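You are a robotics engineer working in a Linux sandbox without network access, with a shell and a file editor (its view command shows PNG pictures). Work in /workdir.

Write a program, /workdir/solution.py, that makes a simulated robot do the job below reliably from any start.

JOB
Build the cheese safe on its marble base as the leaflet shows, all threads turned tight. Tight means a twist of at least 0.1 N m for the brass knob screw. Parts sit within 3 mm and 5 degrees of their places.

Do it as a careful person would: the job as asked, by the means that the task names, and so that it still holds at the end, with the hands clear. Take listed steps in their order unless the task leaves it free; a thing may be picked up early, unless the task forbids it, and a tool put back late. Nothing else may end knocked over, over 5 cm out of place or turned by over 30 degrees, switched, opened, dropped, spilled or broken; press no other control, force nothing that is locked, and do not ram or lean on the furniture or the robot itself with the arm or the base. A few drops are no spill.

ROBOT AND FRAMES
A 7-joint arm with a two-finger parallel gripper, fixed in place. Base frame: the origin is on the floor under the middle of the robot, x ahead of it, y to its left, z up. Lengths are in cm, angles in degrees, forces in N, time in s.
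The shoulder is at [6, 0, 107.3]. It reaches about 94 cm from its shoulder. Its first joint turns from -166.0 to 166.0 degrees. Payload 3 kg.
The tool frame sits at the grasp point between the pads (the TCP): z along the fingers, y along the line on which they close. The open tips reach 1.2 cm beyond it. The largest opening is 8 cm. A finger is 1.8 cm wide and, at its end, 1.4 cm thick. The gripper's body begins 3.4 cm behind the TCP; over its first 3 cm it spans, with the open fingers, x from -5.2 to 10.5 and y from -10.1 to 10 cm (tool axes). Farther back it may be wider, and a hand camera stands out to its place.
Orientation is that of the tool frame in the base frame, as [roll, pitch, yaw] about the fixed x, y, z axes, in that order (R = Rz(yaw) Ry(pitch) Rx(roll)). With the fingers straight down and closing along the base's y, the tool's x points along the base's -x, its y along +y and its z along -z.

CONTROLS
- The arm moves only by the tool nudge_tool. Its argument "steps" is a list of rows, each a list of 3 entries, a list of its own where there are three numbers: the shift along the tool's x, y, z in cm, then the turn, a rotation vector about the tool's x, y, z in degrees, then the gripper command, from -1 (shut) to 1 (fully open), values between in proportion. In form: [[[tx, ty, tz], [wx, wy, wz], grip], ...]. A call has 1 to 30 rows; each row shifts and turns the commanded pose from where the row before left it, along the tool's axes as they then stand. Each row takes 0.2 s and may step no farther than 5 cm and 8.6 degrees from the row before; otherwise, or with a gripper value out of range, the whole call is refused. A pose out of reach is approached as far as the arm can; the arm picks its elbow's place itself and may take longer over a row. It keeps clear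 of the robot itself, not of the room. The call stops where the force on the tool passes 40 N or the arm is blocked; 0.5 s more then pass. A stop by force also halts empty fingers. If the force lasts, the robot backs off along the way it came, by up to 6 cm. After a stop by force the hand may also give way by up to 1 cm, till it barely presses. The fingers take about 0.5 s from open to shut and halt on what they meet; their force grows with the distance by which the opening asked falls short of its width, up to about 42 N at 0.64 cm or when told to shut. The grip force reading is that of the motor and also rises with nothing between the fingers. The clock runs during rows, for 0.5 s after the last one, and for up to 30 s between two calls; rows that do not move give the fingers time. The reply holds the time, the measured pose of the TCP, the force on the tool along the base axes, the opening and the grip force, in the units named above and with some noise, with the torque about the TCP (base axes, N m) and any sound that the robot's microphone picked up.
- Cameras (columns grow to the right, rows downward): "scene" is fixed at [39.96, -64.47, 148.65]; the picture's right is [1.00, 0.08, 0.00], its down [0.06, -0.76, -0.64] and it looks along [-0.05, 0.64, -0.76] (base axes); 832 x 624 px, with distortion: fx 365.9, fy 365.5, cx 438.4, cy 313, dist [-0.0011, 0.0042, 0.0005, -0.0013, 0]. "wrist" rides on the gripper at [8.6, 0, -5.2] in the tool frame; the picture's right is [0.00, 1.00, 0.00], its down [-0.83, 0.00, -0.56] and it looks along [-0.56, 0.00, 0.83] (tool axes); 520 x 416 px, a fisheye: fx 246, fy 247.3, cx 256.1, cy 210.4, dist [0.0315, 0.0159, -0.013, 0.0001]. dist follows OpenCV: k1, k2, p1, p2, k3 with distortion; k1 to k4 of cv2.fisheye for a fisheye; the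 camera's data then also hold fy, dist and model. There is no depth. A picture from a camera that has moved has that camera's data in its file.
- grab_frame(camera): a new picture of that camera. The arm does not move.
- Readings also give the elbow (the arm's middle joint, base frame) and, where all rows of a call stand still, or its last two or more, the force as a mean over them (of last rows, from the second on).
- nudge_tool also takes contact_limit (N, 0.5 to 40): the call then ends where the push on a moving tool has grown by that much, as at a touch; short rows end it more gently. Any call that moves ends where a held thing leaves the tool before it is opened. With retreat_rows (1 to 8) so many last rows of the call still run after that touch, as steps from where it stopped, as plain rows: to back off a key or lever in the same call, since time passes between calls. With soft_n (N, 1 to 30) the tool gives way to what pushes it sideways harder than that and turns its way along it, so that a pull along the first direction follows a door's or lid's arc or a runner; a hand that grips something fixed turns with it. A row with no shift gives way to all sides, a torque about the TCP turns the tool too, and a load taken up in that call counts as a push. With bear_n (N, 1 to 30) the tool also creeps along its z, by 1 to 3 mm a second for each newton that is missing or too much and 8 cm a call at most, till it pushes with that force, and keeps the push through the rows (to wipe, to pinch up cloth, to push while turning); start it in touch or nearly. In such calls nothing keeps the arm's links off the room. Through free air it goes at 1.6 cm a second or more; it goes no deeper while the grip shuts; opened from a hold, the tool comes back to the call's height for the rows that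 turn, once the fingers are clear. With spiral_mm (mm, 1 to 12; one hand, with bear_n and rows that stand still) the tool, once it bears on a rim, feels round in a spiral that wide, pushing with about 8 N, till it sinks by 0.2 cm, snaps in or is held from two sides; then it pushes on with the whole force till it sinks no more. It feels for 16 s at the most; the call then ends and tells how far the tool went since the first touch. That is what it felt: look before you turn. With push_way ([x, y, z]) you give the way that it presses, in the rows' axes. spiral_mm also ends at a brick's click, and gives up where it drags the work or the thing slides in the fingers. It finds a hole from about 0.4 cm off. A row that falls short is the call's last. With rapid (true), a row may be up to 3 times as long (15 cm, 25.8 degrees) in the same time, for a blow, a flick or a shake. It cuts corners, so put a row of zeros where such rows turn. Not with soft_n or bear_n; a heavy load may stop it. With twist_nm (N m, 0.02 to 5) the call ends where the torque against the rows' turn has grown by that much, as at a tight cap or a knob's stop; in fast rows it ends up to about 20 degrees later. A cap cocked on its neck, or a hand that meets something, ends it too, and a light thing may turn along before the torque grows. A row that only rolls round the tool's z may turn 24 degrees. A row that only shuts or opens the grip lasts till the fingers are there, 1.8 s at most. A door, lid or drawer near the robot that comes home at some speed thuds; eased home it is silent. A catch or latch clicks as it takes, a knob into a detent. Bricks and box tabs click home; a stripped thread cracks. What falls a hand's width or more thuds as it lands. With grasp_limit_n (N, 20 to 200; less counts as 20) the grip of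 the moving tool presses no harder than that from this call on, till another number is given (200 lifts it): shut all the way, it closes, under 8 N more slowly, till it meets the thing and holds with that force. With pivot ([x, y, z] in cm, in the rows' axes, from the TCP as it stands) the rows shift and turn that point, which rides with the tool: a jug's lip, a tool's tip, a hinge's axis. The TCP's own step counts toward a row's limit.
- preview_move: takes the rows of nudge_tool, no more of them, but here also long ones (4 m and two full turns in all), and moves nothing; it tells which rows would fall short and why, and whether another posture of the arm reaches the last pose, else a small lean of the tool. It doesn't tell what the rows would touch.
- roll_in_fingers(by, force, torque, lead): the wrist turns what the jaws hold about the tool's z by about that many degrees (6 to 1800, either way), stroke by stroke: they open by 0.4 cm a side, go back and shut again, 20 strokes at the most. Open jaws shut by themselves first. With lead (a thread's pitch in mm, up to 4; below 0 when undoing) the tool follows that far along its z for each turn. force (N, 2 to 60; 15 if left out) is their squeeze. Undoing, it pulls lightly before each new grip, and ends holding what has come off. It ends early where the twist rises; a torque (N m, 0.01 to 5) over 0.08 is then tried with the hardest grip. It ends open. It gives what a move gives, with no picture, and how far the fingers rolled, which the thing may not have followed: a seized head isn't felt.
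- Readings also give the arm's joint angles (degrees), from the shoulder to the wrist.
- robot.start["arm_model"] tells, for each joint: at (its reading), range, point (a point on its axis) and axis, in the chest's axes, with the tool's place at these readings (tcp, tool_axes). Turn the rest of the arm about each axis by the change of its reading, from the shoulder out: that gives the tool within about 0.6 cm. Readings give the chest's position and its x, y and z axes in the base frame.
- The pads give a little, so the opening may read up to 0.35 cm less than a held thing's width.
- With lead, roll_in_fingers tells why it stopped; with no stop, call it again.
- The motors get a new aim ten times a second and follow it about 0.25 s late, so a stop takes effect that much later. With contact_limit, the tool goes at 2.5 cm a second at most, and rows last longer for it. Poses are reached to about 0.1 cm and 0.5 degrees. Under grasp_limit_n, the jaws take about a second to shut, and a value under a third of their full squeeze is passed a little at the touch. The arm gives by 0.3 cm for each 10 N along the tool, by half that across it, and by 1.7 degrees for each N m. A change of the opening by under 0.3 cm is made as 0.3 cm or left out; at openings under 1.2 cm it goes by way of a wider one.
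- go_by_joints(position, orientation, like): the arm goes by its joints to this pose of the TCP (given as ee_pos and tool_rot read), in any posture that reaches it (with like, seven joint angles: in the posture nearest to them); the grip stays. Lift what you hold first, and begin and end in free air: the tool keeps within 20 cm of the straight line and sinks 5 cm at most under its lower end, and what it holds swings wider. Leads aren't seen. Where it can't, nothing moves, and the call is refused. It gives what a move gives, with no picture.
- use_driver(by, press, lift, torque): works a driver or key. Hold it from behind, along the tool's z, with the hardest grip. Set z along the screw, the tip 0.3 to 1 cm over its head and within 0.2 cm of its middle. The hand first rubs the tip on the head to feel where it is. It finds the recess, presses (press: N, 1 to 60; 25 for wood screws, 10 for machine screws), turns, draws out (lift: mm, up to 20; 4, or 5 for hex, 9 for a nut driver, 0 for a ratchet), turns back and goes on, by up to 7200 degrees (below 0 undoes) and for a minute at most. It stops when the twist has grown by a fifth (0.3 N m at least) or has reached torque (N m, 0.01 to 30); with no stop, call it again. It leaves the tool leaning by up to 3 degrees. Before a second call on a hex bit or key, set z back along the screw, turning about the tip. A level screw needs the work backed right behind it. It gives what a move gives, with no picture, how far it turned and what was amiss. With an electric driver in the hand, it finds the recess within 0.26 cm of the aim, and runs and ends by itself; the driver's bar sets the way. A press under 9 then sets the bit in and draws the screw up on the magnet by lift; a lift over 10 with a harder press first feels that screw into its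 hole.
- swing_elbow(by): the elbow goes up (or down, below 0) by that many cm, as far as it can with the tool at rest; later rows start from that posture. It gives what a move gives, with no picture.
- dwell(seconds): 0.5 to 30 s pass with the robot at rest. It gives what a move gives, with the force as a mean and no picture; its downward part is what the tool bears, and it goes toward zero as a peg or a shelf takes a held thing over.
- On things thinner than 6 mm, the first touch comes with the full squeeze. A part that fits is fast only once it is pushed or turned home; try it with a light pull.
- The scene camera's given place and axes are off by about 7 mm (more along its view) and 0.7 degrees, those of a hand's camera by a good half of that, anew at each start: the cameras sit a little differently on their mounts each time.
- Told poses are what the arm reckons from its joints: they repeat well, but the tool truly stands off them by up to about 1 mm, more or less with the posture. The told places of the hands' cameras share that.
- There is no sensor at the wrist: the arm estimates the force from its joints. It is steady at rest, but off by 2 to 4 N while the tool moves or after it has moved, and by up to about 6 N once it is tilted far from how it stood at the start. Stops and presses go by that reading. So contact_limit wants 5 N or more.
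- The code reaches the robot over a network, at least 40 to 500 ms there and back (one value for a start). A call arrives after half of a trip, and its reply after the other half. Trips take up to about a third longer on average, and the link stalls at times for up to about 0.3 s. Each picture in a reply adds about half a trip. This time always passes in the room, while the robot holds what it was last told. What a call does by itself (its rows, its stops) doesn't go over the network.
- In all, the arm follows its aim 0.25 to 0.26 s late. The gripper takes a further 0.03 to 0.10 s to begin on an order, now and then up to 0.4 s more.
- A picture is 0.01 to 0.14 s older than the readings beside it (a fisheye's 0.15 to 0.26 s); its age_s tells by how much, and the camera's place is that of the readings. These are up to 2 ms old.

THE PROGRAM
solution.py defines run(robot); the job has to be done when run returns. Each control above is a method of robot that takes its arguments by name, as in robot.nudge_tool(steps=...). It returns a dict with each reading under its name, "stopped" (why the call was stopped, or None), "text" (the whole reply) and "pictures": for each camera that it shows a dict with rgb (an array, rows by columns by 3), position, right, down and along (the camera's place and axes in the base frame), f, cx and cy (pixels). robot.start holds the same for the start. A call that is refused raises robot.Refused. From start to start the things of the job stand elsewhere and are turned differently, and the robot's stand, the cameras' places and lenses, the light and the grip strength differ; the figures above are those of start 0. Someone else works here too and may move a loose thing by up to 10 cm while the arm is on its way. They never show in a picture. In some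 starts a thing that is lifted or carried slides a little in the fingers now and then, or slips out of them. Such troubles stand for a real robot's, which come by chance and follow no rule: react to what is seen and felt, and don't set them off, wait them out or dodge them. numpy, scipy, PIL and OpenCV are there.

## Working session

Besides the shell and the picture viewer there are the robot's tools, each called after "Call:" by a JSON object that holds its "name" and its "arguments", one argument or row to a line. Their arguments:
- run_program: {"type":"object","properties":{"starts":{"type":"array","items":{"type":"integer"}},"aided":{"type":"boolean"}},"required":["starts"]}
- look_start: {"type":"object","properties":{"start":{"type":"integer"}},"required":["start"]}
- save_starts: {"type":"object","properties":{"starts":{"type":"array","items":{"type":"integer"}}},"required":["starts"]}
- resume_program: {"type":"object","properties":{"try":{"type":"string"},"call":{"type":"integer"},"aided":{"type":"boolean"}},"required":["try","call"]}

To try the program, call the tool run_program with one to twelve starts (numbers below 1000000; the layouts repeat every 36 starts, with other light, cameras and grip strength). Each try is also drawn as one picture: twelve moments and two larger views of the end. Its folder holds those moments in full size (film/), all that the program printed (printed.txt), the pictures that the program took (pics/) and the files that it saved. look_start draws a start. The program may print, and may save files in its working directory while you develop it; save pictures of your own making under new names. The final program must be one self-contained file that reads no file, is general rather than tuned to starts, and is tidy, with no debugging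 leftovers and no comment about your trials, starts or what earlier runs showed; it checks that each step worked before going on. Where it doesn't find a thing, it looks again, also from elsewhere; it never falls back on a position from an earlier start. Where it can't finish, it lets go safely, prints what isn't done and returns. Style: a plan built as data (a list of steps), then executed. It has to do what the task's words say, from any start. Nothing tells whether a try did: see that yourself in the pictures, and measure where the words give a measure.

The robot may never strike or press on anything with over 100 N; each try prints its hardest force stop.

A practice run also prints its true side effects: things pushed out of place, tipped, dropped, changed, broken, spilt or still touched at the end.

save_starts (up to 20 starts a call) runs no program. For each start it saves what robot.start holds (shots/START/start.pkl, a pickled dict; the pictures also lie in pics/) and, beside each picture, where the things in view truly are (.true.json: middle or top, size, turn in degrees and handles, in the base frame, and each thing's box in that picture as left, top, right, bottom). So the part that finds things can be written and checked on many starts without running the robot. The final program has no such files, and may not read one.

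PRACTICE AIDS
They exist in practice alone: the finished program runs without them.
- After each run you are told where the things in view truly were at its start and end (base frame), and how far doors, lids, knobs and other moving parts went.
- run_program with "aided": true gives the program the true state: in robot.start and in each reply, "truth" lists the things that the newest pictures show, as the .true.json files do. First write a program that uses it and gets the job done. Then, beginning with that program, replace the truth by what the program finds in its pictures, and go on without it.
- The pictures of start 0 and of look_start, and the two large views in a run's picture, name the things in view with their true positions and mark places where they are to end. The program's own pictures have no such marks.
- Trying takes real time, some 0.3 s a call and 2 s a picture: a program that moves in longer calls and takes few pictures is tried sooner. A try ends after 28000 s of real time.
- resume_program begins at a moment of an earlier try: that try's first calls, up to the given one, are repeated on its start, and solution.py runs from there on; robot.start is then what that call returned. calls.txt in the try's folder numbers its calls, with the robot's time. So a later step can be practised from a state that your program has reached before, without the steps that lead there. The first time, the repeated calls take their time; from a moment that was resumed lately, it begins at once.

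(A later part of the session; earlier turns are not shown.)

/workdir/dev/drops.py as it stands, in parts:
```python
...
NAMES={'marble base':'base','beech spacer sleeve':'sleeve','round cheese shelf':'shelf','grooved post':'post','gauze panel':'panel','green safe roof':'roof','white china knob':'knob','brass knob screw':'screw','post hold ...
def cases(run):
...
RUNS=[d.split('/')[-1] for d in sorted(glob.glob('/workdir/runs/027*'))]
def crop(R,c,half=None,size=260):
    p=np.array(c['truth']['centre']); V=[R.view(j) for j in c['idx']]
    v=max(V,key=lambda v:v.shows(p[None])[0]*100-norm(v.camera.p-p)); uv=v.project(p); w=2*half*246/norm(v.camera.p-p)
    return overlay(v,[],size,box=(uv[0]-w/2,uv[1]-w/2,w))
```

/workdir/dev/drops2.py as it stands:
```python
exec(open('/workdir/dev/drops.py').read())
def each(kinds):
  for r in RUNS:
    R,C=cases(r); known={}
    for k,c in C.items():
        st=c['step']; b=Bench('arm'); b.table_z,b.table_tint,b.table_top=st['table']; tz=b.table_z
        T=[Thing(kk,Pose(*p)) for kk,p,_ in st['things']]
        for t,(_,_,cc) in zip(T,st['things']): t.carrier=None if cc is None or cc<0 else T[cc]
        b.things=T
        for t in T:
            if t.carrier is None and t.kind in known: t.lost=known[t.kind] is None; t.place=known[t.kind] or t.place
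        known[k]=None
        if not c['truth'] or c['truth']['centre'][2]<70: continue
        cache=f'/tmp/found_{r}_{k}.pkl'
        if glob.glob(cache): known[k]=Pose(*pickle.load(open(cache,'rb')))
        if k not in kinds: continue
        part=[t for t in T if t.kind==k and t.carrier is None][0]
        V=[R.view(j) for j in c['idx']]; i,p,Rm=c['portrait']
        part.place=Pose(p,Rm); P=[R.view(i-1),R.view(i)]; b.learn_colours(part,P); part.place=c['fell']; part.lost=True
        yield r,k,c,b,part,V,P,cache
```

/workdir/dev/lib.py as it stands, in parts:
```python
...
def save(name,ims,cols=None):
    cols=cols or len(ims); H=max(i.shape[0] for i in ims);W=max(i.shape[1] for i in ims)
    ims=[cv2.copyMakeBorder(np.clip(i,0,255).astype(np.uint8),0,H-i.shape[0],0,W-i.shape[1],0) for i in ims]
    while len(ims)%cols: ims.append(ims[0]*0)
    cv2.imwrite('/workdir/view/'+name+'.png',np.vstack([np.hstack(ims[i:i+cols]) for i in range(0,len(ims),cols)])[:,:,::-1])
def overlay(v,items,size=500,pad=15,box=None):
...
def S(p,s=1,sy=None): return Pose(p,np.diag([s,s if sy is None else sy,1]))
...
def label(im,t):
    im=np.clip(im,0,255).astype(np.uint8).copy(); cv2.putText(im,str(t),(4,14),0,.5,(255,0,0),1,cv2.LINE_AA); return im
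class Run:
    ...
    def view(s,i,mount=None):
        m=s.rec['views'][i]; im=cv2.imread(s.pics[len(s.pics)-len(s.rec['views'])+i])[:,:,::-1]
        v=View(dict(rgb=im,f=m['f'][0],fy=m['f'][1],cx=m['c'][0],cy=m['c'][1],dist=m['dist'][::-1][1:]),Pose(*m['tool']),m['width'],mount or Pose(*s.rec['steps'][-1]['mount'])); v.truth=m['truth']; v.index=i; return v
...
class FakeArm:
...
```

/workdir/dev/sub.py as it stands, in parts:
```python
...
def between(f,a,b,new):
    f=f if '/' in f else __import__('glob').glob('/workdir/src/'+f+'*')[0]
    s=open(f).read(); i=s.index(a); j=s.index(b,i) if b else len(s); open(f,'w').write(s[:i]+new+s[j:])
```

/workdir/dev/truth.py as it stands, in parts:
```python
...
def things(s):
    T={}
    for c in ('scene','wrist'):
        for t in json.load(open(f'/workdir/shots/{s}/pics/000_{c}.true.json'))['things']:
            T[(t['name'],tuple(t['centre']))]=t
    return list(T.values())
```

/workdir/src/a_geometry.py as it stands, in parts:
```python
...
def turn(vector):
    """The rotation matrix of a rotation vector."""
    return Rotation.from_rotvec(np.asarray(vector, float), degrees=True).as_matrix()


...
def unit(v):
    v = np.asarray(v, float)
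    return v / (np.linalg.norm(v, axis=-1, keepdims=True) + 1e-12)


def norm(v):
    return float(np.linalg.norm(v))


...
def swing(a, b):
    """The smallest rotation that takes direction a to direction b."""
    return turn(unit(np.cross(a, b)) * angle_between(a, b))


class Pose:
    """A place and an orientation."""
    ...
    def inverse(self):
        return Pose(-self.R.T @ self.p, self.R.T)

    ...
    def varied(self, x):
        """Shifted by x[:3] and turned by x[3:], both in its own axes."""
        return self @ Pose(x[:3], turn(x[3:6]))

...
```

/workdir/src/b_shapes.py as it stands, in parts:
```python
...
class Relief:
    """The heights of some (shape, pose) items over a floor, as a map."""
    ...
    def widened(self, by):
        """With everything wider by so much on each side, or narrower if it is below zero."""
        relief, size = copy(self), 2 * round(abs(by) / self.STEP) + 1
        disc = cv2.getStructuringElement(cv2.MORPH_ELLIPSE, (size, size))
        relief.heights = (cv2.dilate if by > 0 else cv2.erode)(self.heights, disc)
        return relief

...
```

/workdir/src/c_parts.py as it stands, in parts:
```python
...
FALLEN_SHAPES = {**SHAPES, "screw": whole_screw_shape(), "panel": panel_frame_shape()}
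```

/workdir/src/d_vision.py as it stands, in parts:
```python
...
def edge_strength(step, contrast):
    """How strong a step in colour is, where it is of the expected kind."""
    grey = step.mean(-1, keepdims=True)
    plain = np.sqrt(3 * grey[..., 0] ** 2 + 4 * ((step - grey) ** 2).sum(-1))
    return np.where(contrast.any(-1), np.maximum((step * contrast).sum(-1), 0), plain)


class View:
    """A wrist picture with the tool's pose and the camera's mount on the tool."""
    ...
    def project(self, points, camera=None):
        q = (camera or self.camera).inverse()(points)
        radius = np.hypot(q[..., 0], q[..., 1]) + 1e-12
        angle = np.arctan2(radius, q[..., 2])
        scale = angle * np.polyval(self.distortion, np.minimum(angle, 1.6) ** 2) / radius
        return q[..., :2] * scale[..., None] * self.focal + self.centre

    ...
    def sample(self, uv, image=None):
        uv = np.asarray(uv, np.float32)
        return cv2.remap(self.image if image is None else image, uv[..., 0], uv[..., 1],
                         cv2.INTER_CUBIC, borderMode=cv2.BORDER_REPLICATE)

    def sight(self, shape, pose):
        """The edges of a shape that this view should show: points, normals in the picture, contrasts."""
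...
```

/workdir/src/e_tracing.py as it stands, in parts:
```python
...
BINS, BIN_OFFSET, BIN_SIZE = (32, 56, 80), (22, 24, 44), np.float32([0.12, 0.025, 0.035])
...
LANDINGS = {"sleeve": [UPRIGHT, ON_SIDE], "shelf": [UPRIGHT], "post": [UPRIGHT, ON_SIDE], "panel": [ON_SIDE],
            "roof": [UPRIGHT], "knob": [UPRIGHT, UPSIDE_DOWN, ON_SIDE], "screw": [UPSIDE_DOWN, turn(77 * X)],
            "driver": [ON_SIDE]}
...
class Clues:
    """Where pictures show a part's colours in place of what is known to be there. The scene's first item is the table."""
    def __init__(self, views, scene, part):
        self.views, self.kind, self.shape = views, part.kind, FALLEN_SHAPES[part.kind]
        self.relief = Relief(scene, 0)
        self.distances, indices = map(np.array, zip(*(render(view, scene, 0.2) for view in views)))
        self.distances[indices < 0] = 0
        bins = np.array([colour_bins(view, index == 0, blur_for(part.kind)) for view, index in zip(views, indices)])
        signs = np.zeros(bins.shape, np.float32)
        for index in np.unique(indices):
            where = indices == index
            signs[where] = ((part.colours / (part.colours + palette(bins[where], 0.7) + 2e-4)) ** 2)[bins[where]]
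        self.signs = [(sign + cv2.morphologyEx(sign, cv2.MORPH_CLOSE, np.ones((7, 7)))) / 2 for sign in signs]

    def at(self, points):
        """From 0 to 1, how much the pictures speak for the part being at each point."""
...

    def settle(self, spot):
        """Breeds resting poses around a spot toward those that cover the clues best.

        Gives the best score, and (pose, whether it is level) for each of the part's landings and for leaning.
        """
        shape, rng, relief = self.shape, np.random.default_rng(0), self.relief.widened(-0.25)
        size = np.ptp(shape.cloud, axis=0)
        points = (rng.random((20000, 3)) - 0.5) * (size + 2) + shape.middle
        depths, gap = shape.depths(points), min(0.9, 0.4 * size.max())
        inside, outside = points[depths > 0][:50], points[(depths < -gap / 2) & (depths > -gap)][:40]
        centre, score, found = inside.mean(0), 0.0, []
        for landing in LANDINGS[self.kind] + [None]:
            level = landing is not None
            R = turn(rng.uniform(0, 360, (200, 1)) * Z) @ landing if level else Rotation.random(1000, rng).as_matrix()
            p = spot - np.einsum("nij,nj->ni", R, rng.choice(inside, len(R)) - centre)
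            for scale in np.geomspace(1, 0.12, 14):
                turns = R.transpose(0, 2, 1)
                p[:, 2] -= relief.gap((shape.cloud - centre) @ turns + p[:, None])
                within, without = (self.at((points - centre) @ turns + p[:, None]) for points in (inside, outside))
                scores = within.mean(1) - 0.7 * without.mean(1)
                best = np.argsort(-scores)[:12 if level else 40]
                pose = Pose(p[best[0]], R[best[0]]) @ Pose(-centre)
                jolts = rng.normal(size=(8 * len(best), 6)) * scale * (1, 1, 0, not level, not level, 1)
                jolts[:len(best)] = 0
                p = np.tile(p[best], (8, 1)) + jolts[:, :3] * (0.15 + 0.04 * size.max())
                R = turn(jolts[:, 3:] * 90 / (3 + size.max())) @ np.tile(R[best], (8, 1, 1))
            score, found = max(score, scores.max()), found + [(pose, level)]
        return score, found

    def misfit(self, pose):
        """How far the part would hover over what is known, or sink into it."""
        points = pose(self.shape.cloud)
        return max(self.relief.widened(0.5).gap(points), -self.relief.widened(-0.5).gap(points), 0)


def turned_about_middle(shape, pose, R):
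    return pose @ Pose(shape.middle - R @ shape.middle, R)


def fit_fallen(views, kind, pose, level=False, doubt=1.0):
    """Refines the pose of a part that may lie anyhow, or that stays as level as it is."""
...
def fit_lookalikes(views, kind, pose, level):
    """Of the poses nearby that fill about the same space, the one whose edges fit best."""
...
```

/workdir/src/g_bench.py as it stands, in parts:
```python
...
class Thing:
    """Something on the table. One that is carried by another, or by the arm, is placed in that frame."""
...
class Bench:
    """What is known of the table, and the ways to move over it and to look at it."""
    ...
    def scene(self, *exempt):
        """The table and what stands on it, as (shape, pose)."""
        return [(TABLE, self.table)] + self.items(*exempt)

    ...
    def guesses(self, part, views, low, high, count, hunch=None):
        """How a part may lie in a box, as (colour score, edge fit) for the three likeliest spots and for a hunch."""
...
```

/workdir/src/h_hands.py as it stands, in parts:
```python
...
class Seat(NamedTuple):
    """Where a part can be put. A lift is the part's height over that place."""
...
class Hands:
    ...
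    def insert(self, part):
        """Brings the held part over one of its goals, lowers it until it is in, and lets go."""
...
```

```bash
cd /workdir; cat >> dev/lib.py <<'EOF'
def guess_world(run,i):
    """The world model, part and views of a recorded call of guesses()"""
    R=Run(run); st=R.rec['guesses'][i]; arm=FakeArm(); arm.mount=Pose(*st['mount']); b=Bench(arm); b.table_z,b.table_tint=st['table'][:2]; b.table=Pose(*st['table'][2])
    b.things=[Thing(k,Pose(*p)) for k,p,_ in st['things']]
    for t,(_,_,c) in zip(b.things,st['things']): t.carrier=None if c is None else arm if c<0 else b.things[c]
    for t,(l,f,c,h) in zip(b.things,st['extra']):
        t.lost,t.fallen=l,f; t.home=h and Seat(b.things[h[0]],Pose(*h[1]),h[2],h[3])
        if c: t.colours=np.zeros(np.prod(BINS),np.float32); t.colours[c[0]]=c[1]
    return R,b,b.things[st['part']],[R.view(j,arm.mount) for j in st['views']],st
def crop_at(v,p,half,size=260):
    p=np.array(p,float); uv=v.project(p); w=2*half*246/norm(v.camera.p-p)
    return overlay(v,[],size,box=(uv[0]-w/2,uv[1]-w/2,w))
EOF
cat > /tmp/a.py <<'EOF'
exec(open('/workdir/dev/drops.py').read())
ims=[]
for run,i,p in (('052_start14',0,(47,36.9,77.4)),('052_start14',2,(46.5,38,77)),('052_start22',0,(40,39.3,87.8))):
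    R,b,part,V,st=guess_world(run,i)
    ims+=[label(crop_at(v,p,4,230),run[9:]) for v in V[:5]]
for run in RUNS:
    R,C=cases(run)
    if 'screw' in C and C['screw']['truth']: ims.append(label(crop(R,C['screw'],4,230),run[9:]+str(C['screw']['truth']['centre'][2])))
save('t',ims,5)
EOF
python3 /tmp/a.py
```

```text
(no output)
```

View /workdir/view/t.png

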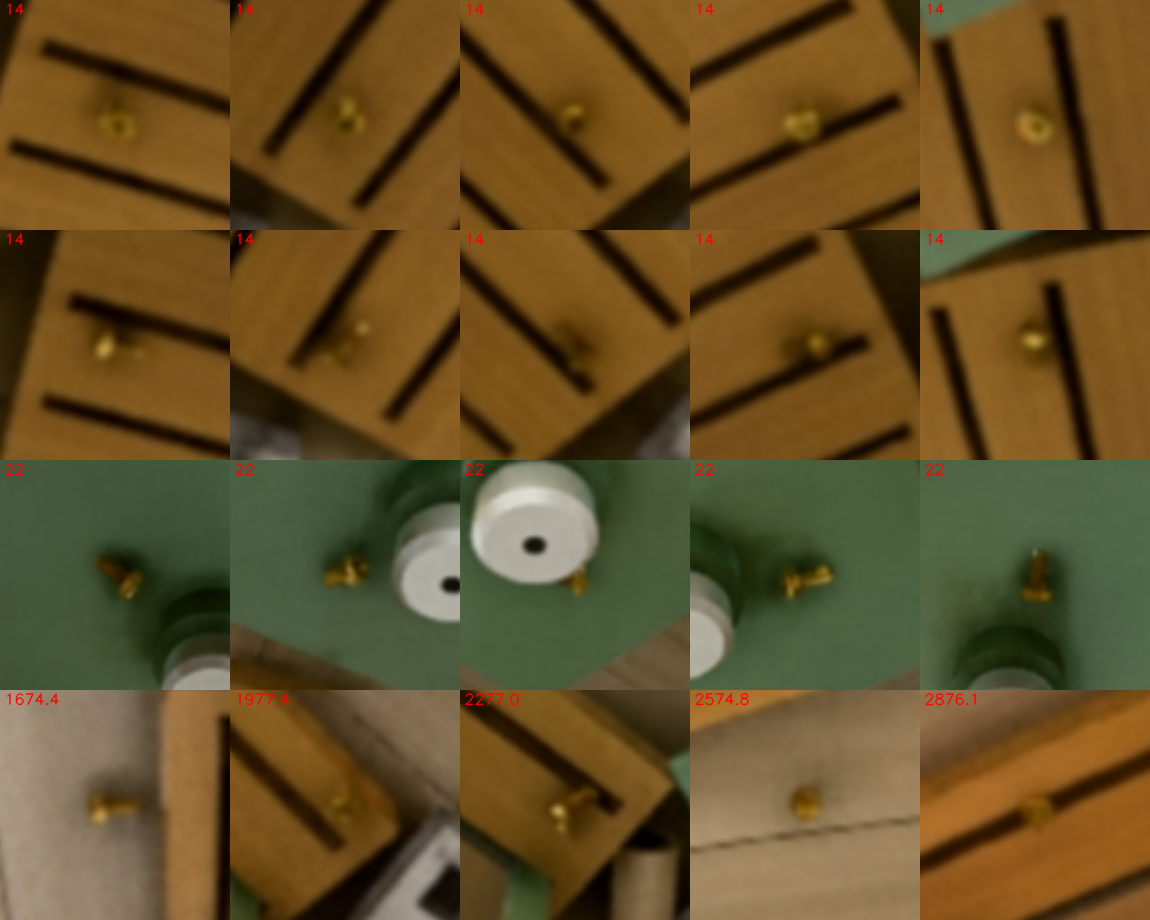

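```bash
cd /workdir; grep -h "^driven" runs/02[1-9]_*/trace.txt runs/05*/trace.txt | cut -c1-120 | head -30; for d in runs/025_* runs/028* runs/05[12]*; do echo "$(basename $d): $(grep -h '^stuck\|^down' $d/trace.txt | awk '{print $1 ":" $2}' | grep stuck | sort | uniq -c | tr -s ' ' | tr '\n' ' ')"; done; awk '/STEP put on the knob/,/STEP bring the screwd/' runs/052_start18/trace.txt | grep -v "^  \. \|view" | cut -c1-190 | head -60
```

```text
driven 111.0 the twist has grown -0.05
driven 106.0 the twist has grown -0.05
driven 111.0 the twist has grown 0.0
driven 362.0 the work gives way under the push -1.19
driven 475.0 it turns freely and follows no thread 0.39
driven 272.0 the bit has left its recess -0.11
driven 26.0 the twist has grown -0.05
driven 432.0 None -1.8
driven 452.0 None -2.21
driven 433.0 None -2.19
driven 483.0 None -2.18
driven 443.0 None -2.18
driven 433.0 None -2.2
driven 432.0 None -2.12
driven 492.0 None -2.11
driven 432.0 None -2.13
driven 432.0 None -2.12
driven 432.0 None -2.12
driven 462.0 None -1.83
driven 432.0 None -1.91
driven 442.0 None -1.9
driven 0.0 the bit has found no recess -0.01
driven 0.0 the bit has slid off the head -0.49
driven 432.0 None -2.36
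driven 442.0 None -2.36
driven 109.0 the twist has grown -0.05
driven 101.0 the twist has grown -0.03
driven 84.0 the twist has grown -0.06
driven 141.0 the twist has grown -0.04
driven 109.0 the twist has grown -0.04
025_start0:  1 stuck:post 
025_start12:  1 stuck:post  2 stuck:roof 
025_start2:  6 stuck:post  1 stuck:screw 
025_start4: 
025_start5:  4 stuck:post  25 stuck:screw 
025_start6:  1 stuck:post 
025_start8:  1 stuck:post 
025_start9: 
028_start11: 
028_start2:  4 stuck:post 
051_start20:  1 stuck:post 
052_start13:  2 stuck:post 
052_start14:  2 stuck:post 
052_start15: 
052_start16:  4 stuck:driver  2 stuck:knob 
052_start17: 
052_start18:  11 stuck:knob  3 stuck:post  3 stuck:sleeve 
052_start21:  4 stuck:panel  1 stuck:post 
052_start22:  3 stuck:knob 
STEP put on the knob call 472 cpu 97
grasp knob yaw 110.0 tilt 15.0 (0.83, 15.0, 0.0) [0.  0.  1.6] to base 0.0
   fit 204  knob [139] q0.68 n99 [ 0.01 -0.15  0.    0.    0.    0.  ] | [81.74 21.43 74.  ] 0.0 T [ 0.04 -0.07  0.  ] 25 tilt 0
   fit 205  knob [140] q0.77 n99 [ 0.   -0.02  0.01  0.    0.    0.  ] | [81.74 21.42 74.01] 0.0 T [ 0.04 -0.08  0.01] 25 tilt 0
width knob 3.24
   fit 206  base [141] q0.90 n122 [ 0.01 -0.   -0.04  0.    0.    0.09] | [51.49 42.97 73.96] 46.06 T [ 0.09 -0.03 -0.06] 90 tilt 0
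   fit 207 held knob [141] q0.87 n71 [-0.01  0.    0.01 -0.07  0.02 -0.  ] | [51.47 42.96 93.15] -73.88 T [-0.03 -0.03  0.05] 25 tilt 1
   fit 208 held knob [142] q0.82 n72 [ 0.    0.01  0.02  0.22 -0.37 -0.  ] | [51.52 42.99 90.67] -73.9 T [-0.08 -0.01 -0.03] 25 tilt 0
   fit 209  base [142] q0.93 n108 [-0.01  0.01 -0.07  0.    0.    0.01] | [51.48 42.99 73.94] 46.06 T [ 0.08 -0.01 -0.09] 90 tilt 0
stuck knob [0. 0. 0.] [ 0.    0.02 -0.16]
   fit 210 held knob [143] q0.85 n71 [-0.01 -0.01  0.   -0.13  0.12  0.  ] | [51.51 42.99 90.66] -73.9 T [ 0.02 -0.    0.06] 25 tilt 1
   fit 211  base [143] q0.96 n108 [ 0.02  0.02 -0.05  0.    0.   -0.01] | [51.5  43.   73.95] 46.05 T [ 0.1   0.   -0.07] 90 tilt 0
stuck knob [0. 0. 0.] [ 0.02 -0.09 -0.18]
   fit 212 held knob [144] q0.88 n72 [ 0.   -0.    0.01  0.04 -0.11 -0.  ] | [51.57 42.94 90.65] -73.89 T [-0.03 -0.06  0.05] 25 tilt 0
   fit 213  base [144] q0.94 n108 [ 0.   -0.05 -0.05  0.    0.    0.  ] | [51.51 42.95 73.95] 46.05 T [ 0.11 -0.05 -0.07] 90 tilt 0
stuck knob [0.  0.1 0. ] [-0.06  0.19  0.04]
   fit 214 held knob [145] q0.90 n70 [-0.1  -0.07  0.08 -0.6   0.82  0.  ] | [51.56 42.98 90.73] -73.89 T [-0.12 -0.11  0.13] 25 tilt 0
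   fit 215  base [145] q0.94 n110 [ 0.    0.01 -0.06  0.    0.   -0.01] | [51.51 42.97 73.94] 46.04 T [ 0.11 -0.03 -0.08] 90 tilt 0
stuck knob [ 0.  -0.1  0. ] [ 0.02 -0.17 -0.08]
   fit 216 held knob [146] q0.87 n70 [ 0.01  0.01 -0.01  0.04 -0.09 -0.  ] | [51.43 42.93 90.61] -73.86 T [-0.08 -0.08  0.11] 25 tilt 1
   fit 217  base [146] q0.93 n107 [-0.01  0.01 -0.06  0.    0.    0.03] | [51.5  42.98 73.95] 46.06 T [ 0.1  -0.02 -0.08] 90 tilt 0
stuck knob [0.1 0.  0. ] [0.06 0.06 0.06]
   fit 218 held knob [147] q0.87 n71 [ 0.01  0.   -0.01 -0.01 -0.05 -0.  ] | [51.57 42.93 90.65] -73.88 T [-0.13 -0.07  0.05] 25 tilt 1
   fit 219  base [147] q0.93 n108 [ 0.02 -0.01 -0.07  0.    0.   -0.  ] | [51.52 42.97 73.94] 46.06 T [ 0.12 -0.03 -0.09] 90 tilt 0
stuck knob [-0.1  0.   0. ] [-0.07 -0.06  0.02]
   fit 220 held knob [148] q0.83 n71 [ 0.01  0.   -0.01 -0.03 -0.01 -0.  ] | [51.53 43.03 90.65] -73.88 T [-0.07 -0.07  0.05] 25 tilt 1
   fit 221  base [148] q0.95 n108 [-0.03  0.02 -0.05  0.    0.   -0.01] | [51.49 42.99 73.95] 46.05 T [ 0.09 -0.01 -0.07] 90 tilt 0
stuck knob [0.1 0.1 0. ] [0.12 0.11 0.1 ]
   fit 222 held knob [149] q0.86 n71 [ 0.01  0.01 -0.01  0.04 -0.11  0.  ] | [51.68 42.86 90.66] -73.9 T [-0.02 -0.14  0.06] 25 tilt 1
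   fit 223  base [149] q0.93 n108 [ 0.05 -0.04 -0.05  0.    0.   -0.01] | [51.54 42.95 73.96] 46.03 T [ 0.14 -0.05 -0.07] 90 tilt 0
stuck knob [-0.1 -0.1  0. ] [-0.09 -0.07 -0.03]
   fit 224 held knob [150] q0.87 n71 [ 0.01  0.01 -0.    0.11 -0.23 -0.  ] | [51.47 43.01 90.6 ] -73.89 T [-0.04 -0.09  0.1 ] 25 tilt 1
   fit 225  base [150] q0.92 n106 [-0.01  0.02 -0.05  0.    0.    0.02] | [51.53 42.96 73.96] 46.06 T [ 0.13 -0.04 -0.07] 90 tilt 0
stuck knob [ 0.1 -0.1  0. ] [ 0.05 -0.08 -0.1 ]
   fit 226 held knob [151] q0.87 n71 [ 0.    0.   -0.   -0.02  0.03  0.  ] | [51.45 42.91 90.67] -73.89 T [-0.06 -0.09  0.07] 25 tilt 1
   fit 227  base [151] q0.96 n107 [-0.04  0.03 -0.04  0.    0.    0.01] | [51.5  42.99 73.96] 46.06 T [ 0.1  -0.01 -0.06] 90 tilt 0
stuck knob [-0.1  0.1  0. ] [-0.09  0.09  0.08]
   fit 228 held knob [152] q0.86 n71 [ 0.    0.   -0.   -0.06  0.04 -0.  ] | [51.57 43.1  90.66] -73.9 T [-0.03 -0.1   0.06] 25 tilt 1
   fit 229  base [152] q0.91 n110 [ 0.03 -0.01 -0.06  0.    0.   -0.02] | [51.53 42.98 73.95] 46.04 T [ 0.13 -0.02 -0.08] 90 tilt 0
stuck knob [0.  0.2 0. ] [0.01 0.19 0.06]
   fit 230 held knob [153] q0.86 n71 [ 0.01  0.   -0.    0.05 -0.13 -0.  ] | [51.73 43.04 90.61] -73.9 T [-0.06 -0.06  0.01] 25 tilt 0
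   fit 231  base [153] q0.91 n113 [-0.01  0.   -0.07  0.    0.   -0.01] | [51.51 42.99 73.93] 46.03 T [ 0.11 -0.01 -0.09] 90 tilt 0
down knob [ 0.  -0.2  0. ] -0.0 0.06
   fit 232  knob [154] q0.85 n86 [-0.12 -0.   -0.07  0.    0.   -0.  ] | [51.39 42.98 88.93] -73.97 T [-0.01 -0.02 -0.07] 25 tilt 0
STEP bring the screwdriver within reach call 537 cpu 103
```

```bash
cd /workdir; grep -n "TRACE\|TRUTH\|guess \|TROUBLE" runs/052_start17/trace.txt | cut -c1-200 | head -14; cat dev/t_find.py; cat > /tmp/a.py <<'EOF'
exec(open('/workdir/dev/drops.py').read())
R,b,part,V,st=guess_world('052_start17',0)
T=[t for t in V[0].truth if t['name']=='grooved post']; print(T)
p=[t for t in T if t['tilt']>20][0]['centre']
save('t',[crop_at(v,p,10,330) for v in V[:5]],5)
EOF
python3 /tmp/a.py
```

```text
217:TROUBLE set post 2 it slipped out of the fingers
238:TRACE post [24.81 55.81 74.36]
239:TRUTH post [([21.5, 60.2, 80.9], -61.0, 31), ([19.4, 63.9, 80.9], -61.0, 11)]
267:guess post (0.23, 0.43) 710 [20.82 59.85 82.26] 0.69 (0.43, 0.36, 0.37)
295:guess post (0.22, 0.41) 744 [20.8  59.89 82.22] 0.61 (0.41, 0.35, 0.34)
323:guess post (0.21, 0.37) 576 [22.89 61.06 77.87] 74.5 (-0.34, 0.36, 0.37)
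351:guess post (0.11, 0.49) 317 [48.16 39.83 91.33] 89.33 (0.42, 0.49, 0.26)
396:guess post (0.19, 0.33) 634 [21.93 59.59 82.23] 0.47 (0.33, 0.24, 0.33, 0.33)
424:guess post (0.18, 0.29) 369 [22.53 58.56 77.35] 89.92 (0.32, 0.29, 0.16)
425:TRUTH post [([21.5, 60.2, 80.9], -61.0, 31), ([19.4, 63.9, 80.9], -61.0, 11)]
469:guess post (0.19, 0.31) 702 [22.05 59.35 82.29] 0.34 (0.31, 0.19, 0.18, 0.28)
470:TRUTH post [([21.5, 60.2, 80.9], -61.0, 31), ([19.4, 63.9, 80.9], -61.0, 11)]
514:guess post (0.17, 0.33) 646 [21.66 59.53 82.27] 0.24 (0.33, 0.17, 0.21, 0.15)
515:TRUTH post [([21.5, 60.2, 80.9], -61.0, 31), ([19.4, 63.9, 80.9], -61.0, 11)]
exec(open('/workdir/dev/drops2.py').read())
import time
ims=[]; LOG=[]
def dbg(*a): LOG.append(a)
for r,k,c,b,part,V,P,cache in each(sys.argv[1].split(',')):
    t0=time.time(); sh=FALLEN_SHAPES[k]; f=c['fell'].p; tz=b.table_z; LOG.clear()
    G=b.guesses(part,V,(f[0]-22,f[1]-22,tz+.3),(f[0]+22,f[1]+22,tz+19),7)
    L=sorted(LOG,key=lambda a:-a[2][0]); E=[norm(g(sh.middle)-c['truth']['centre']) for _,g in G]
    if min(E)<1.2: g=G[int(np.argmin(E))][1]; pickle.dump((g.p,g.R),open(cache,'wb'))
    print(r[9:],k,' | '.join('%.2f(s%.2f q%.2f m%.1f)%s e%.1f'%(*l[2],'L' if l[-1] else 'f',e) for l,e in list(zip(L,E))[:3]),'min e%.1f'%min(E),'tilt %.0f/%d'%(G[0][1].lean,c['truth']['tilt']),'t%.0f'%(time.time()-t0),flush=True)
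    v=max(V,key=lambda v:len(v.sight(sh,G[0][1])[0]))
    ims+=[label(overlay(v,[(sh,G[0][1])],200),r[9:])]
save('found_'+sys.argv[1].split(',')[0],ims,7)
[{'name': 'grooved post', 'centre': [14.6, 60.2, 80.8], 'size': [2.2, 2.2, 12.0], 'yaw': -61.0, 'tilt': 0, 'foot_top_z': [74.8, 86.8]}, {'name': 'grooved post', 'centre': [48.0, 52.3, 80.8], 'size': [2.2, 2.2, 12.0], 'yaw': -125.0, 'tilt': 0, 'foot_top_z': [74.8, 86.8]}, {'name': 'grooved post', 'centre': [21.5, 60.2, 80.9], 'size': [2.2, 2.2, 12.0], 'yaw': -61.0, 'tilt': 31, 'foot_top_z': [75.1, 86.6]}, {'name': 'grooved post', 'centre': [19.4, 63.9, 80.9], 'size': [2.2, 2.2, 12.0], 'yaw': -61.0, 'tilt': 11, 'foot_top_z': [74.8, 87.0]}]
```

View /workdir/view/t.png

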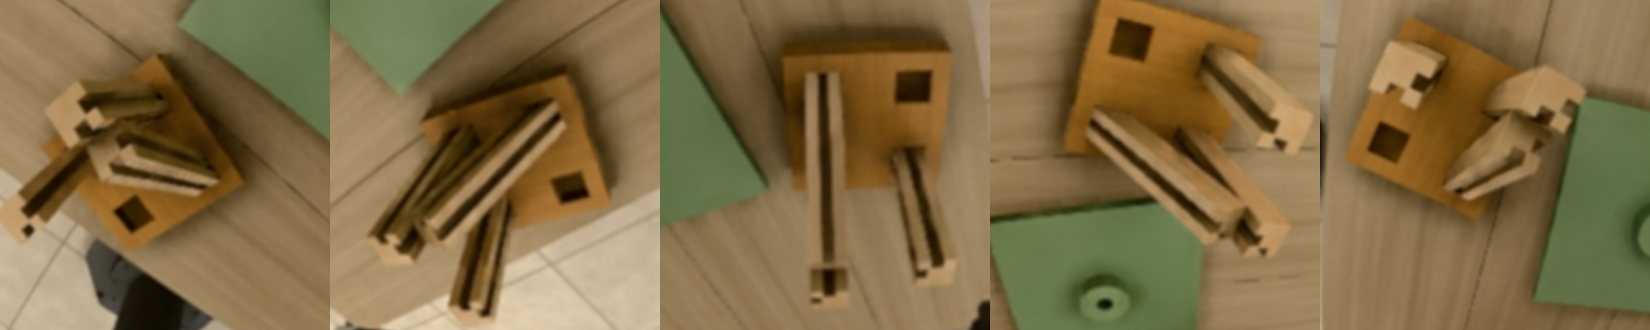

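```bash
cd /workdir; cat dev/drops2.py; cat > /tmp/ed.py <<'EOF'
import sys; sys.path.insert(0,'dev'); from sub import *
between('e_tr','    def settle(self, spot):','def turned_about_middle','''    def settle(self, spot):
        """Breeds resting poses around a spot toward those that cover the clues best.

        Gives the best score, and (pose, whether it is level) for each of the part's landings, for leaning,
        and for being wedged in among things that may have given way.
        """
        shape, rng, relief = self.shape, np.random.default_rng(0), self.relief.widened(-0.25)
        size = np.ptp(shape.cloud, axis=0)
        points = (rng.random((20000, 3)) - 0.5) * (size + 2) + shape.middle
        depths, gap = shape.depths(points), min(0.9, 0.4 * size.max())
        inside, outside = points[depths > 0][:50], points[(depths < -gap / 2) & (depths > -gap)][:40]
        centre, score, found = inside.mean(0), 0.0, []
        for landing, wedged in [(R, False) for R in LANDINGS[self.kind]] + [(None, False), (None, True)]:
            level = landing is not None
            R = turn(rng.uniform(0, 360, (200, 1)) * Z) @ landing if level else Rotation.random(1000, rng).as_matrix()
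            p = spot - np.einsum("nij,nj->ni", R, rng.choice(inside, len(R)) - centre)
            for scale in np.geomspace(1, 0.12, 14):
                turns = R.transpose(0, 2, 1)
                bodies = (shape.cloud - centre) @ turns + p[:, None]
                over = relief.gap(bodies)
                p[:, 2] -= np.maximum(over, np.minimum(self.floor.gap(bodies), 0)) if wedged else over
                within, without = (self.at((points - centre) @ turns + p[:, None]) for points in (inside, outside))
                scores = within.mean(1) - 0.7 * without.mean(1)
                best = np.argsort(-scores)[:12 if level else 40]
                pose = Pose(p[best[0]], R[best[0]]) @ Pose(-centre)
                jolts = rng.normal(size=(8 * len(best), 6)) * scale * (1, 1, 1, not level, not level, 1)
                jolts[:len(best)] = 0
                p = np.tile(p[best], (8, 1)) + jolts[:, :3] * (0.15 + 0.04 * size.max())
                R = turn(jolts[:, 3:] * 90 / (3 + size.max())) @ np.tile(R[best], (8, 1, 1))
            score, found = max(score, scores.max()), found + [(pose, level)]
        return score, found

    def misfit(self, pose):
        """How far the part would hover over what is known, and how much of it would be sunk into that."""
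        points = pose(self.shape.cloud)
        depths = np.max([shape.depths(at.inverse()(points)) for shape, at in self.scene], 0)
        return max(self.relief.widened(1).gap(points), 0) + 4 * np.clip(depths - 0.1, 0, 0.5).mean()


''')
sub('e_tr','''        self.relief = Relief(scene, 0)
''','''        self.scene, self.relief, self.floor = scene, Relief(scene, 0), Relief(scene[:1], 0)
''')
EOF
python3 /tmp/ed.py; cat > dev/t_guess.py <<'EOF'
"""t_guess.py RUN i[,i..] : replays recorded guesses()"""
exec(open('/workdir/dev/drops.py').read())
import time
def dbg(*a): print('     ',*[round(float(x),2) if isinstance(x,(float,np.floating)) else tuple(round(float(y),2) for y in x) if isinstance(x,tuple) else x for x in a])
ims=[]
for i in map(int,sys.argv[2].split(',')):
    R,b,part,V,st=guess_world(sys.argv[1],i); t0=time.time(); sh=FALLEN_SHAPES[part.kind]
    print(i,[(t['centre'],t['tilt']) for t in V[0].truth if NAMES.get(t['name'])==part.kind])
    G=b.guesses(part,V,*st['box'],st['hunch'] and Pose(*st['hunch'])); print('  t%.0f'%(time.time()-t0))
    f=max(G,key=lambda e:e[0]+e[1].quality)[1]
    ims+=[label(overlay(v,[(sh,f.pose)],300),i) for v in V[:5]]
save('t',ims,5)
EOF
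python3 dev/t_guess.py 052_start17 0,1
```

```text
exec(open('/workdir/dev/drops.py').read())
def each(kinds):
  for r in RUNS:
    R,C=cases(r); known={}
    for k,c in C.items():
        st=c['step']; b=Bench('arm'); b.table_z,b.table_tint,b.table_top=st['table']; tz=b.table_z
        T=[Thing(kk,Pose(*p)) for kk,p,_ in st['things']]
        for t,(_,_,cc) in zip(T,st['things']): t.carrier=None if cc is None or cc<0 else T[cc]
        b.things=T
        for t in T:
            if t.carrier is None and t.kind in known: t.lost=known[t.kind] is None; t.place=known[t.kind] or t.place
        known[k]=None
        if not c['truth'] or c['truth']['centre'][2]<70: continue
        cache=f'/tmp/found_{r}_{k}.pkl'
        if glob.glob(cache): known[k]=Pose(*pickle.load(open(cache,'rb')))
        if k not in kinds: continue
        part=[t for t in T if t.kind==k and t.carrier is None][0]
        V=[R.view(j) for j in c['idx']]; i,p,Rm=c['portrait']
        part.place=Pose(p,Rm); P=[R.view(i-1),R.view(i)]; b.learn_colours(part,P); part.place=c['fell']; part.lost=True
        yield r,k,c,b,part,V,P,cache
0 [([14.6, 60.2, 80.8], 0), ([48.0, 52.3, 80.8], 0), ([21.5, 60.2, 80.9], 31), ([19.4, 63.9, 80.9], 11)]
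      guess post (0.26, 0.44) 710 [20.82  59.847 82.264] 0.69 (0.44, 0.36, 0.43, 0.41)
      guess post (0.26, 0.43) 522 [21.899 59.835 80.836] 155.46 (0.43, 0.36, 0.34, 0.43)
      guess post (0.22, 0.44) 744 [20.794 59.891 82.219] 0.61 (0.44, 0.36, 0.35, 0.33)
      guess post (0.21, 0.46) 591 [22.931 61.005 77.742] 69.64 (0.31, 0.36, 0.44, 0.46)
  t44
1 [([14.6, 60.2, 80.8], 0), ([48.0, 52.3, 80.8], 0), ([21.5, 60.2, 80.9], 31), ([19.4, 63.9, 80.9], 11)]
      guess post (0.21, 0.4) 590 [21.786 59.627 80.308] 154.18 (0.34, 0.37, 0.33, 0.4, 0.33)
      guess post (0.19, 0.27) 369 [22.526 58.558 77.346] 89.92 (0.32, 0.27, 0.16, 0.29)
  t15
```

```bash
cd /workdir; cat > /tmp/a.py <<'EOF'
exec(open('/workdir/dev/drops.py').read())
import time
ims=[]
for gi in (0,1):
    R,b,part,V,st=guess_world('052_start17',gi); sh=part.shape
    home=part.home.pose(); c=np.array([21.5,60.2,80.9]); d=unit((c-home.p)*(1,1,0))
    print(home.p,home.yaw,d)
    Rr=swing(Z,np.cos(np.radians(31))*Z+np.sin(np.radians(31))*d)@home.R
    p=Pose(c-Rr@sh.middle,Rr)
    scene=b.scene(part); V=sorted(V,key=lambda v:norm(v.camera.p-c))[:5]
    for v in V: v.blockers=scene[1:]
    f=fit_lookalikes(V,'post',p,False); print(f.quality,f.count,f.pose(sh.middle),f.pose.lean)
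    cl=Clues(V,scene,part); print(cl.misfit(f.pose))
    ims+=[overlay(v,[(sh,f.pose)],320) for v in V]
    if gi==0: ims+=[overlay(View.__new__(View).__class__ and (lambda w:(setattr(w,'image',np.dstack([s*255]*3).astype(np.float32)),w)[1])(copy(v)),[(sh,f.pose)],320) for v,s in zip(V,cl.signs)]
save('t',ims,5)
EOF
python3 /tmp/a.py
```

```text
[22.834 57.925 74.846] -60.27118613754889 [-0.506  0.863  0.   ]
0.9550321199143469 467 [21.481 60.214 80.841] 30.66081124447752
0.20887466372256455
[22.834 57.925 74.846] -60.27118613754889 [-0.506  0.863  0.   ]
0.9534368070953437 451 [21.491 60.208 80.864] 30.70354756043727
0.2057225499178899
```

View /workdir/view/t.png

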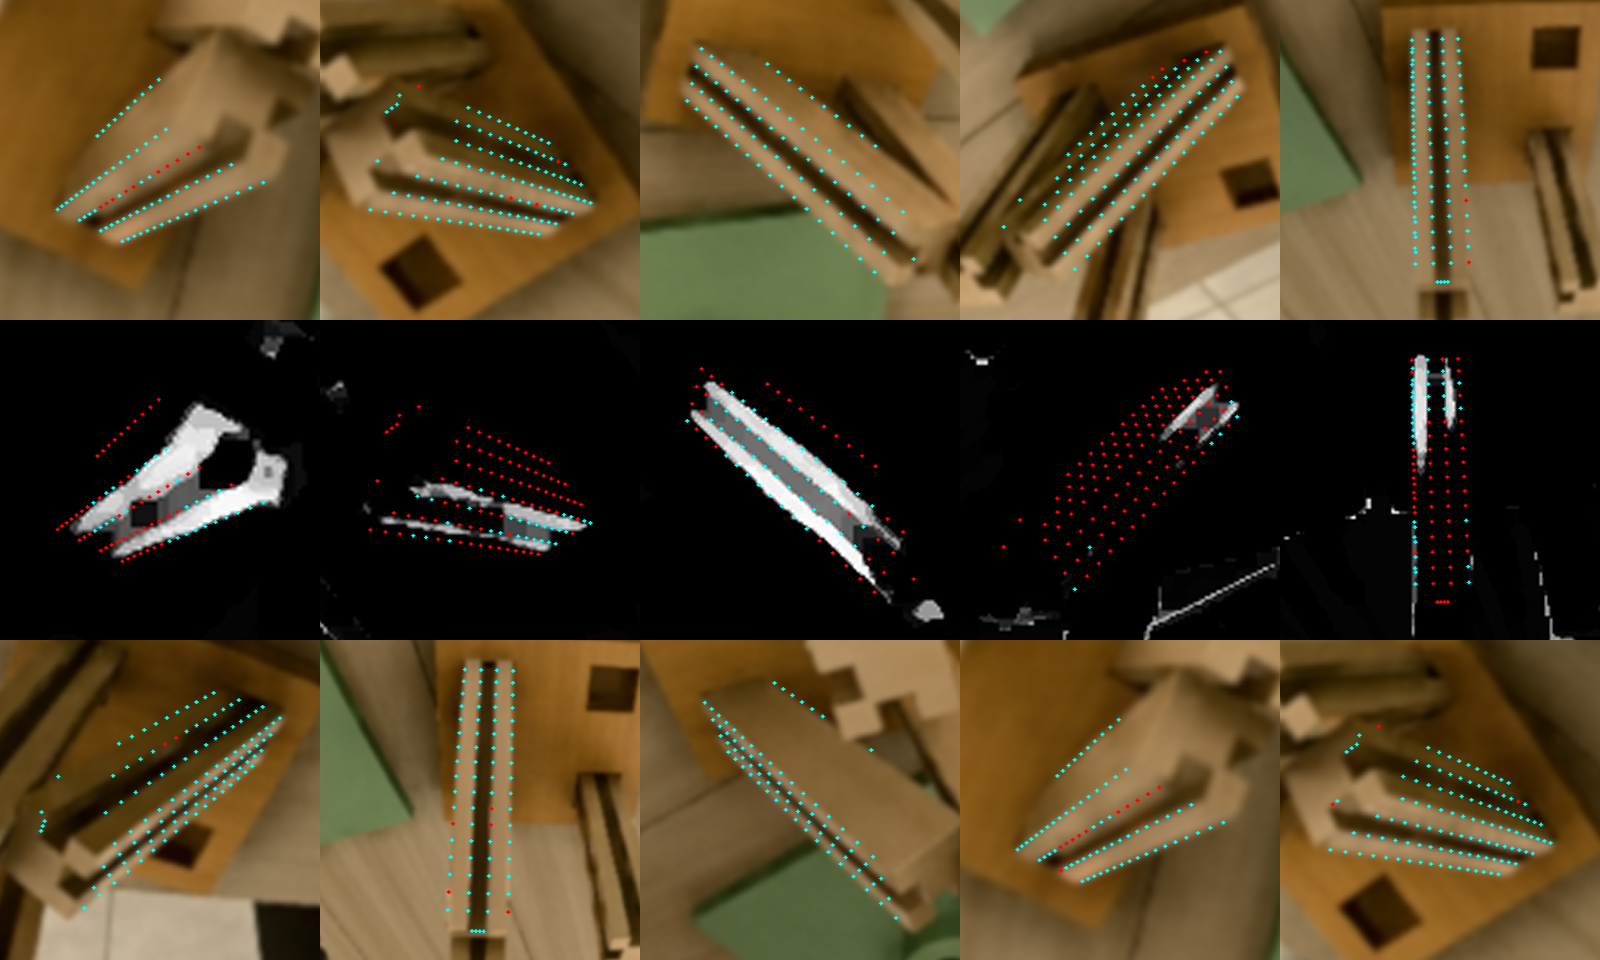

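```bash
cd /workdir; cat > /tmp/a.py <<'EOF'
exec(open('/workdir/dev/drops.py').read())
import time
R,b,part,V,st=guess_world('052_start17',0); sh=part.shape
home=part.home.pose(); c=np.array([21.5,60.2,80.9]); d=unit((c-home.p)*(1,1,0))
Rr=swing(Z,np.cos(np.radians(31))*Z+np.sin(np.radians(31))*d)@home.R
true=Pose(c-Rr@sh.middle,Rr); scene=b.scene(part); V=sorted(V,key=lambda v:norm(v.camera.p-c))[:5]
for v in V: v.blockers=scene[1:]
def climb(views,shape,pose,size,seed=0,N=600,gens=7,npts=150):
    rng=np.random.default_rng(seed); frame=Pose(pose(shape.middle),pose.R); within=frame.inverse()@pose; S=[]
    for v in views:
        pts,_,n,cn=v.sight(shape,pose); k=rng.permutation(len(pts))[:npts//len(views)]
        if len(k): S.append((v,within(pts[k]),n[k],cn[k]))
    moves=np.zeros((N,6))
    for scale in np.geomspace(1,.12,gens):
        moves=moves+scale*size*rng.normal(size=moves.shape)*(np.arange(N)>=N//20)[:,None]; T=turn(moves[:,3:]); sc=0; w=1.5+1.5*scale
        for v,p,n,cn in S:
            uv=v.project(frame(p@T.transpose(0,2,1)+moves[:,None,:3])); s=edge_strength(v.sample(uv+w*n)-v.sample(uv-w*n),cn); sc=sc+(s**2/(s**2+15**2)).sum(1)
        moves=np.tile(moves[np.argsort(-sc)[:N//20]],(20,1))
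    return frame.varied(moves[0])@within
rng=np.random.default_rng(1)
for mode in ('plain','climb'):
  for lev in (1,2):
    ok=0; t0=time.time(); rng=np.random.default_rng(1)
    for i in range(12):
        x=rng.normal(size=6)*(.35*lev,.35*lev,.35*lev,3.5*lev,3.5*lev,12); p=Pose(c,Rr).varied(x)@Pose(-sh.middle)
        if mode=='climb': p=climb(V,sh,p,np.array([.5,.5,.5,5,5,10]))
        f=fit_fallen(V,'post',p,False,1.0 if mode=='plain' else .5); ok+=f.quality>.85; print('%.2f(%.1f)'%(f.quality,norm(f.pose(sh.middle)-c)),end=' ')
    print(mode,lev,ok,'t%.1f'%((time.time()-t0)/12))
EOF
python3 /tmp/a.py
```

```text
0.48(0.3) 0.96(0.1) 0.96(0.1) 0.95(0.1) 0.46(0.9) 0.44(0.7) 0.60(0.9) 0.44(0.4) 0.95(0.1) 0.49(0.6) 0.95(0.1) 0.88(0.6) plain 1 6 t0.1
0.34(0.6) 0.44(0.5) 0.86(0.5) 0.95(0.1) 0.45(2.2) 0.29(1.8) 0.36(0.9) 0.61(0.8) 0.49(0.5) 0.42(1.2) 0.40(0.6) 0.42(1.5) plain 2 2 t0.1
0.96(0.1) 0.95(0.1) 0.96(0.1) 0.95(0.1) 0.95(0.1) 0.96(0.1) 0.96(0.1) 0.96(0.1) 0.95(0.1) 0.96(0.1) 0.87(0.6) 0.80(1.6) climb 1 11 t0.2
0.96(0.1) 0.96(0.1) 0.96(0.1) 0.95(0.1) 0.95(0.1) 0.38(0.5) 0.96(0.1) 0.95(0.1) 0.96(0.1) 0.95(0.1) 0.96(0.1) 0.80(1.2) climb 2 10 t0.2
```

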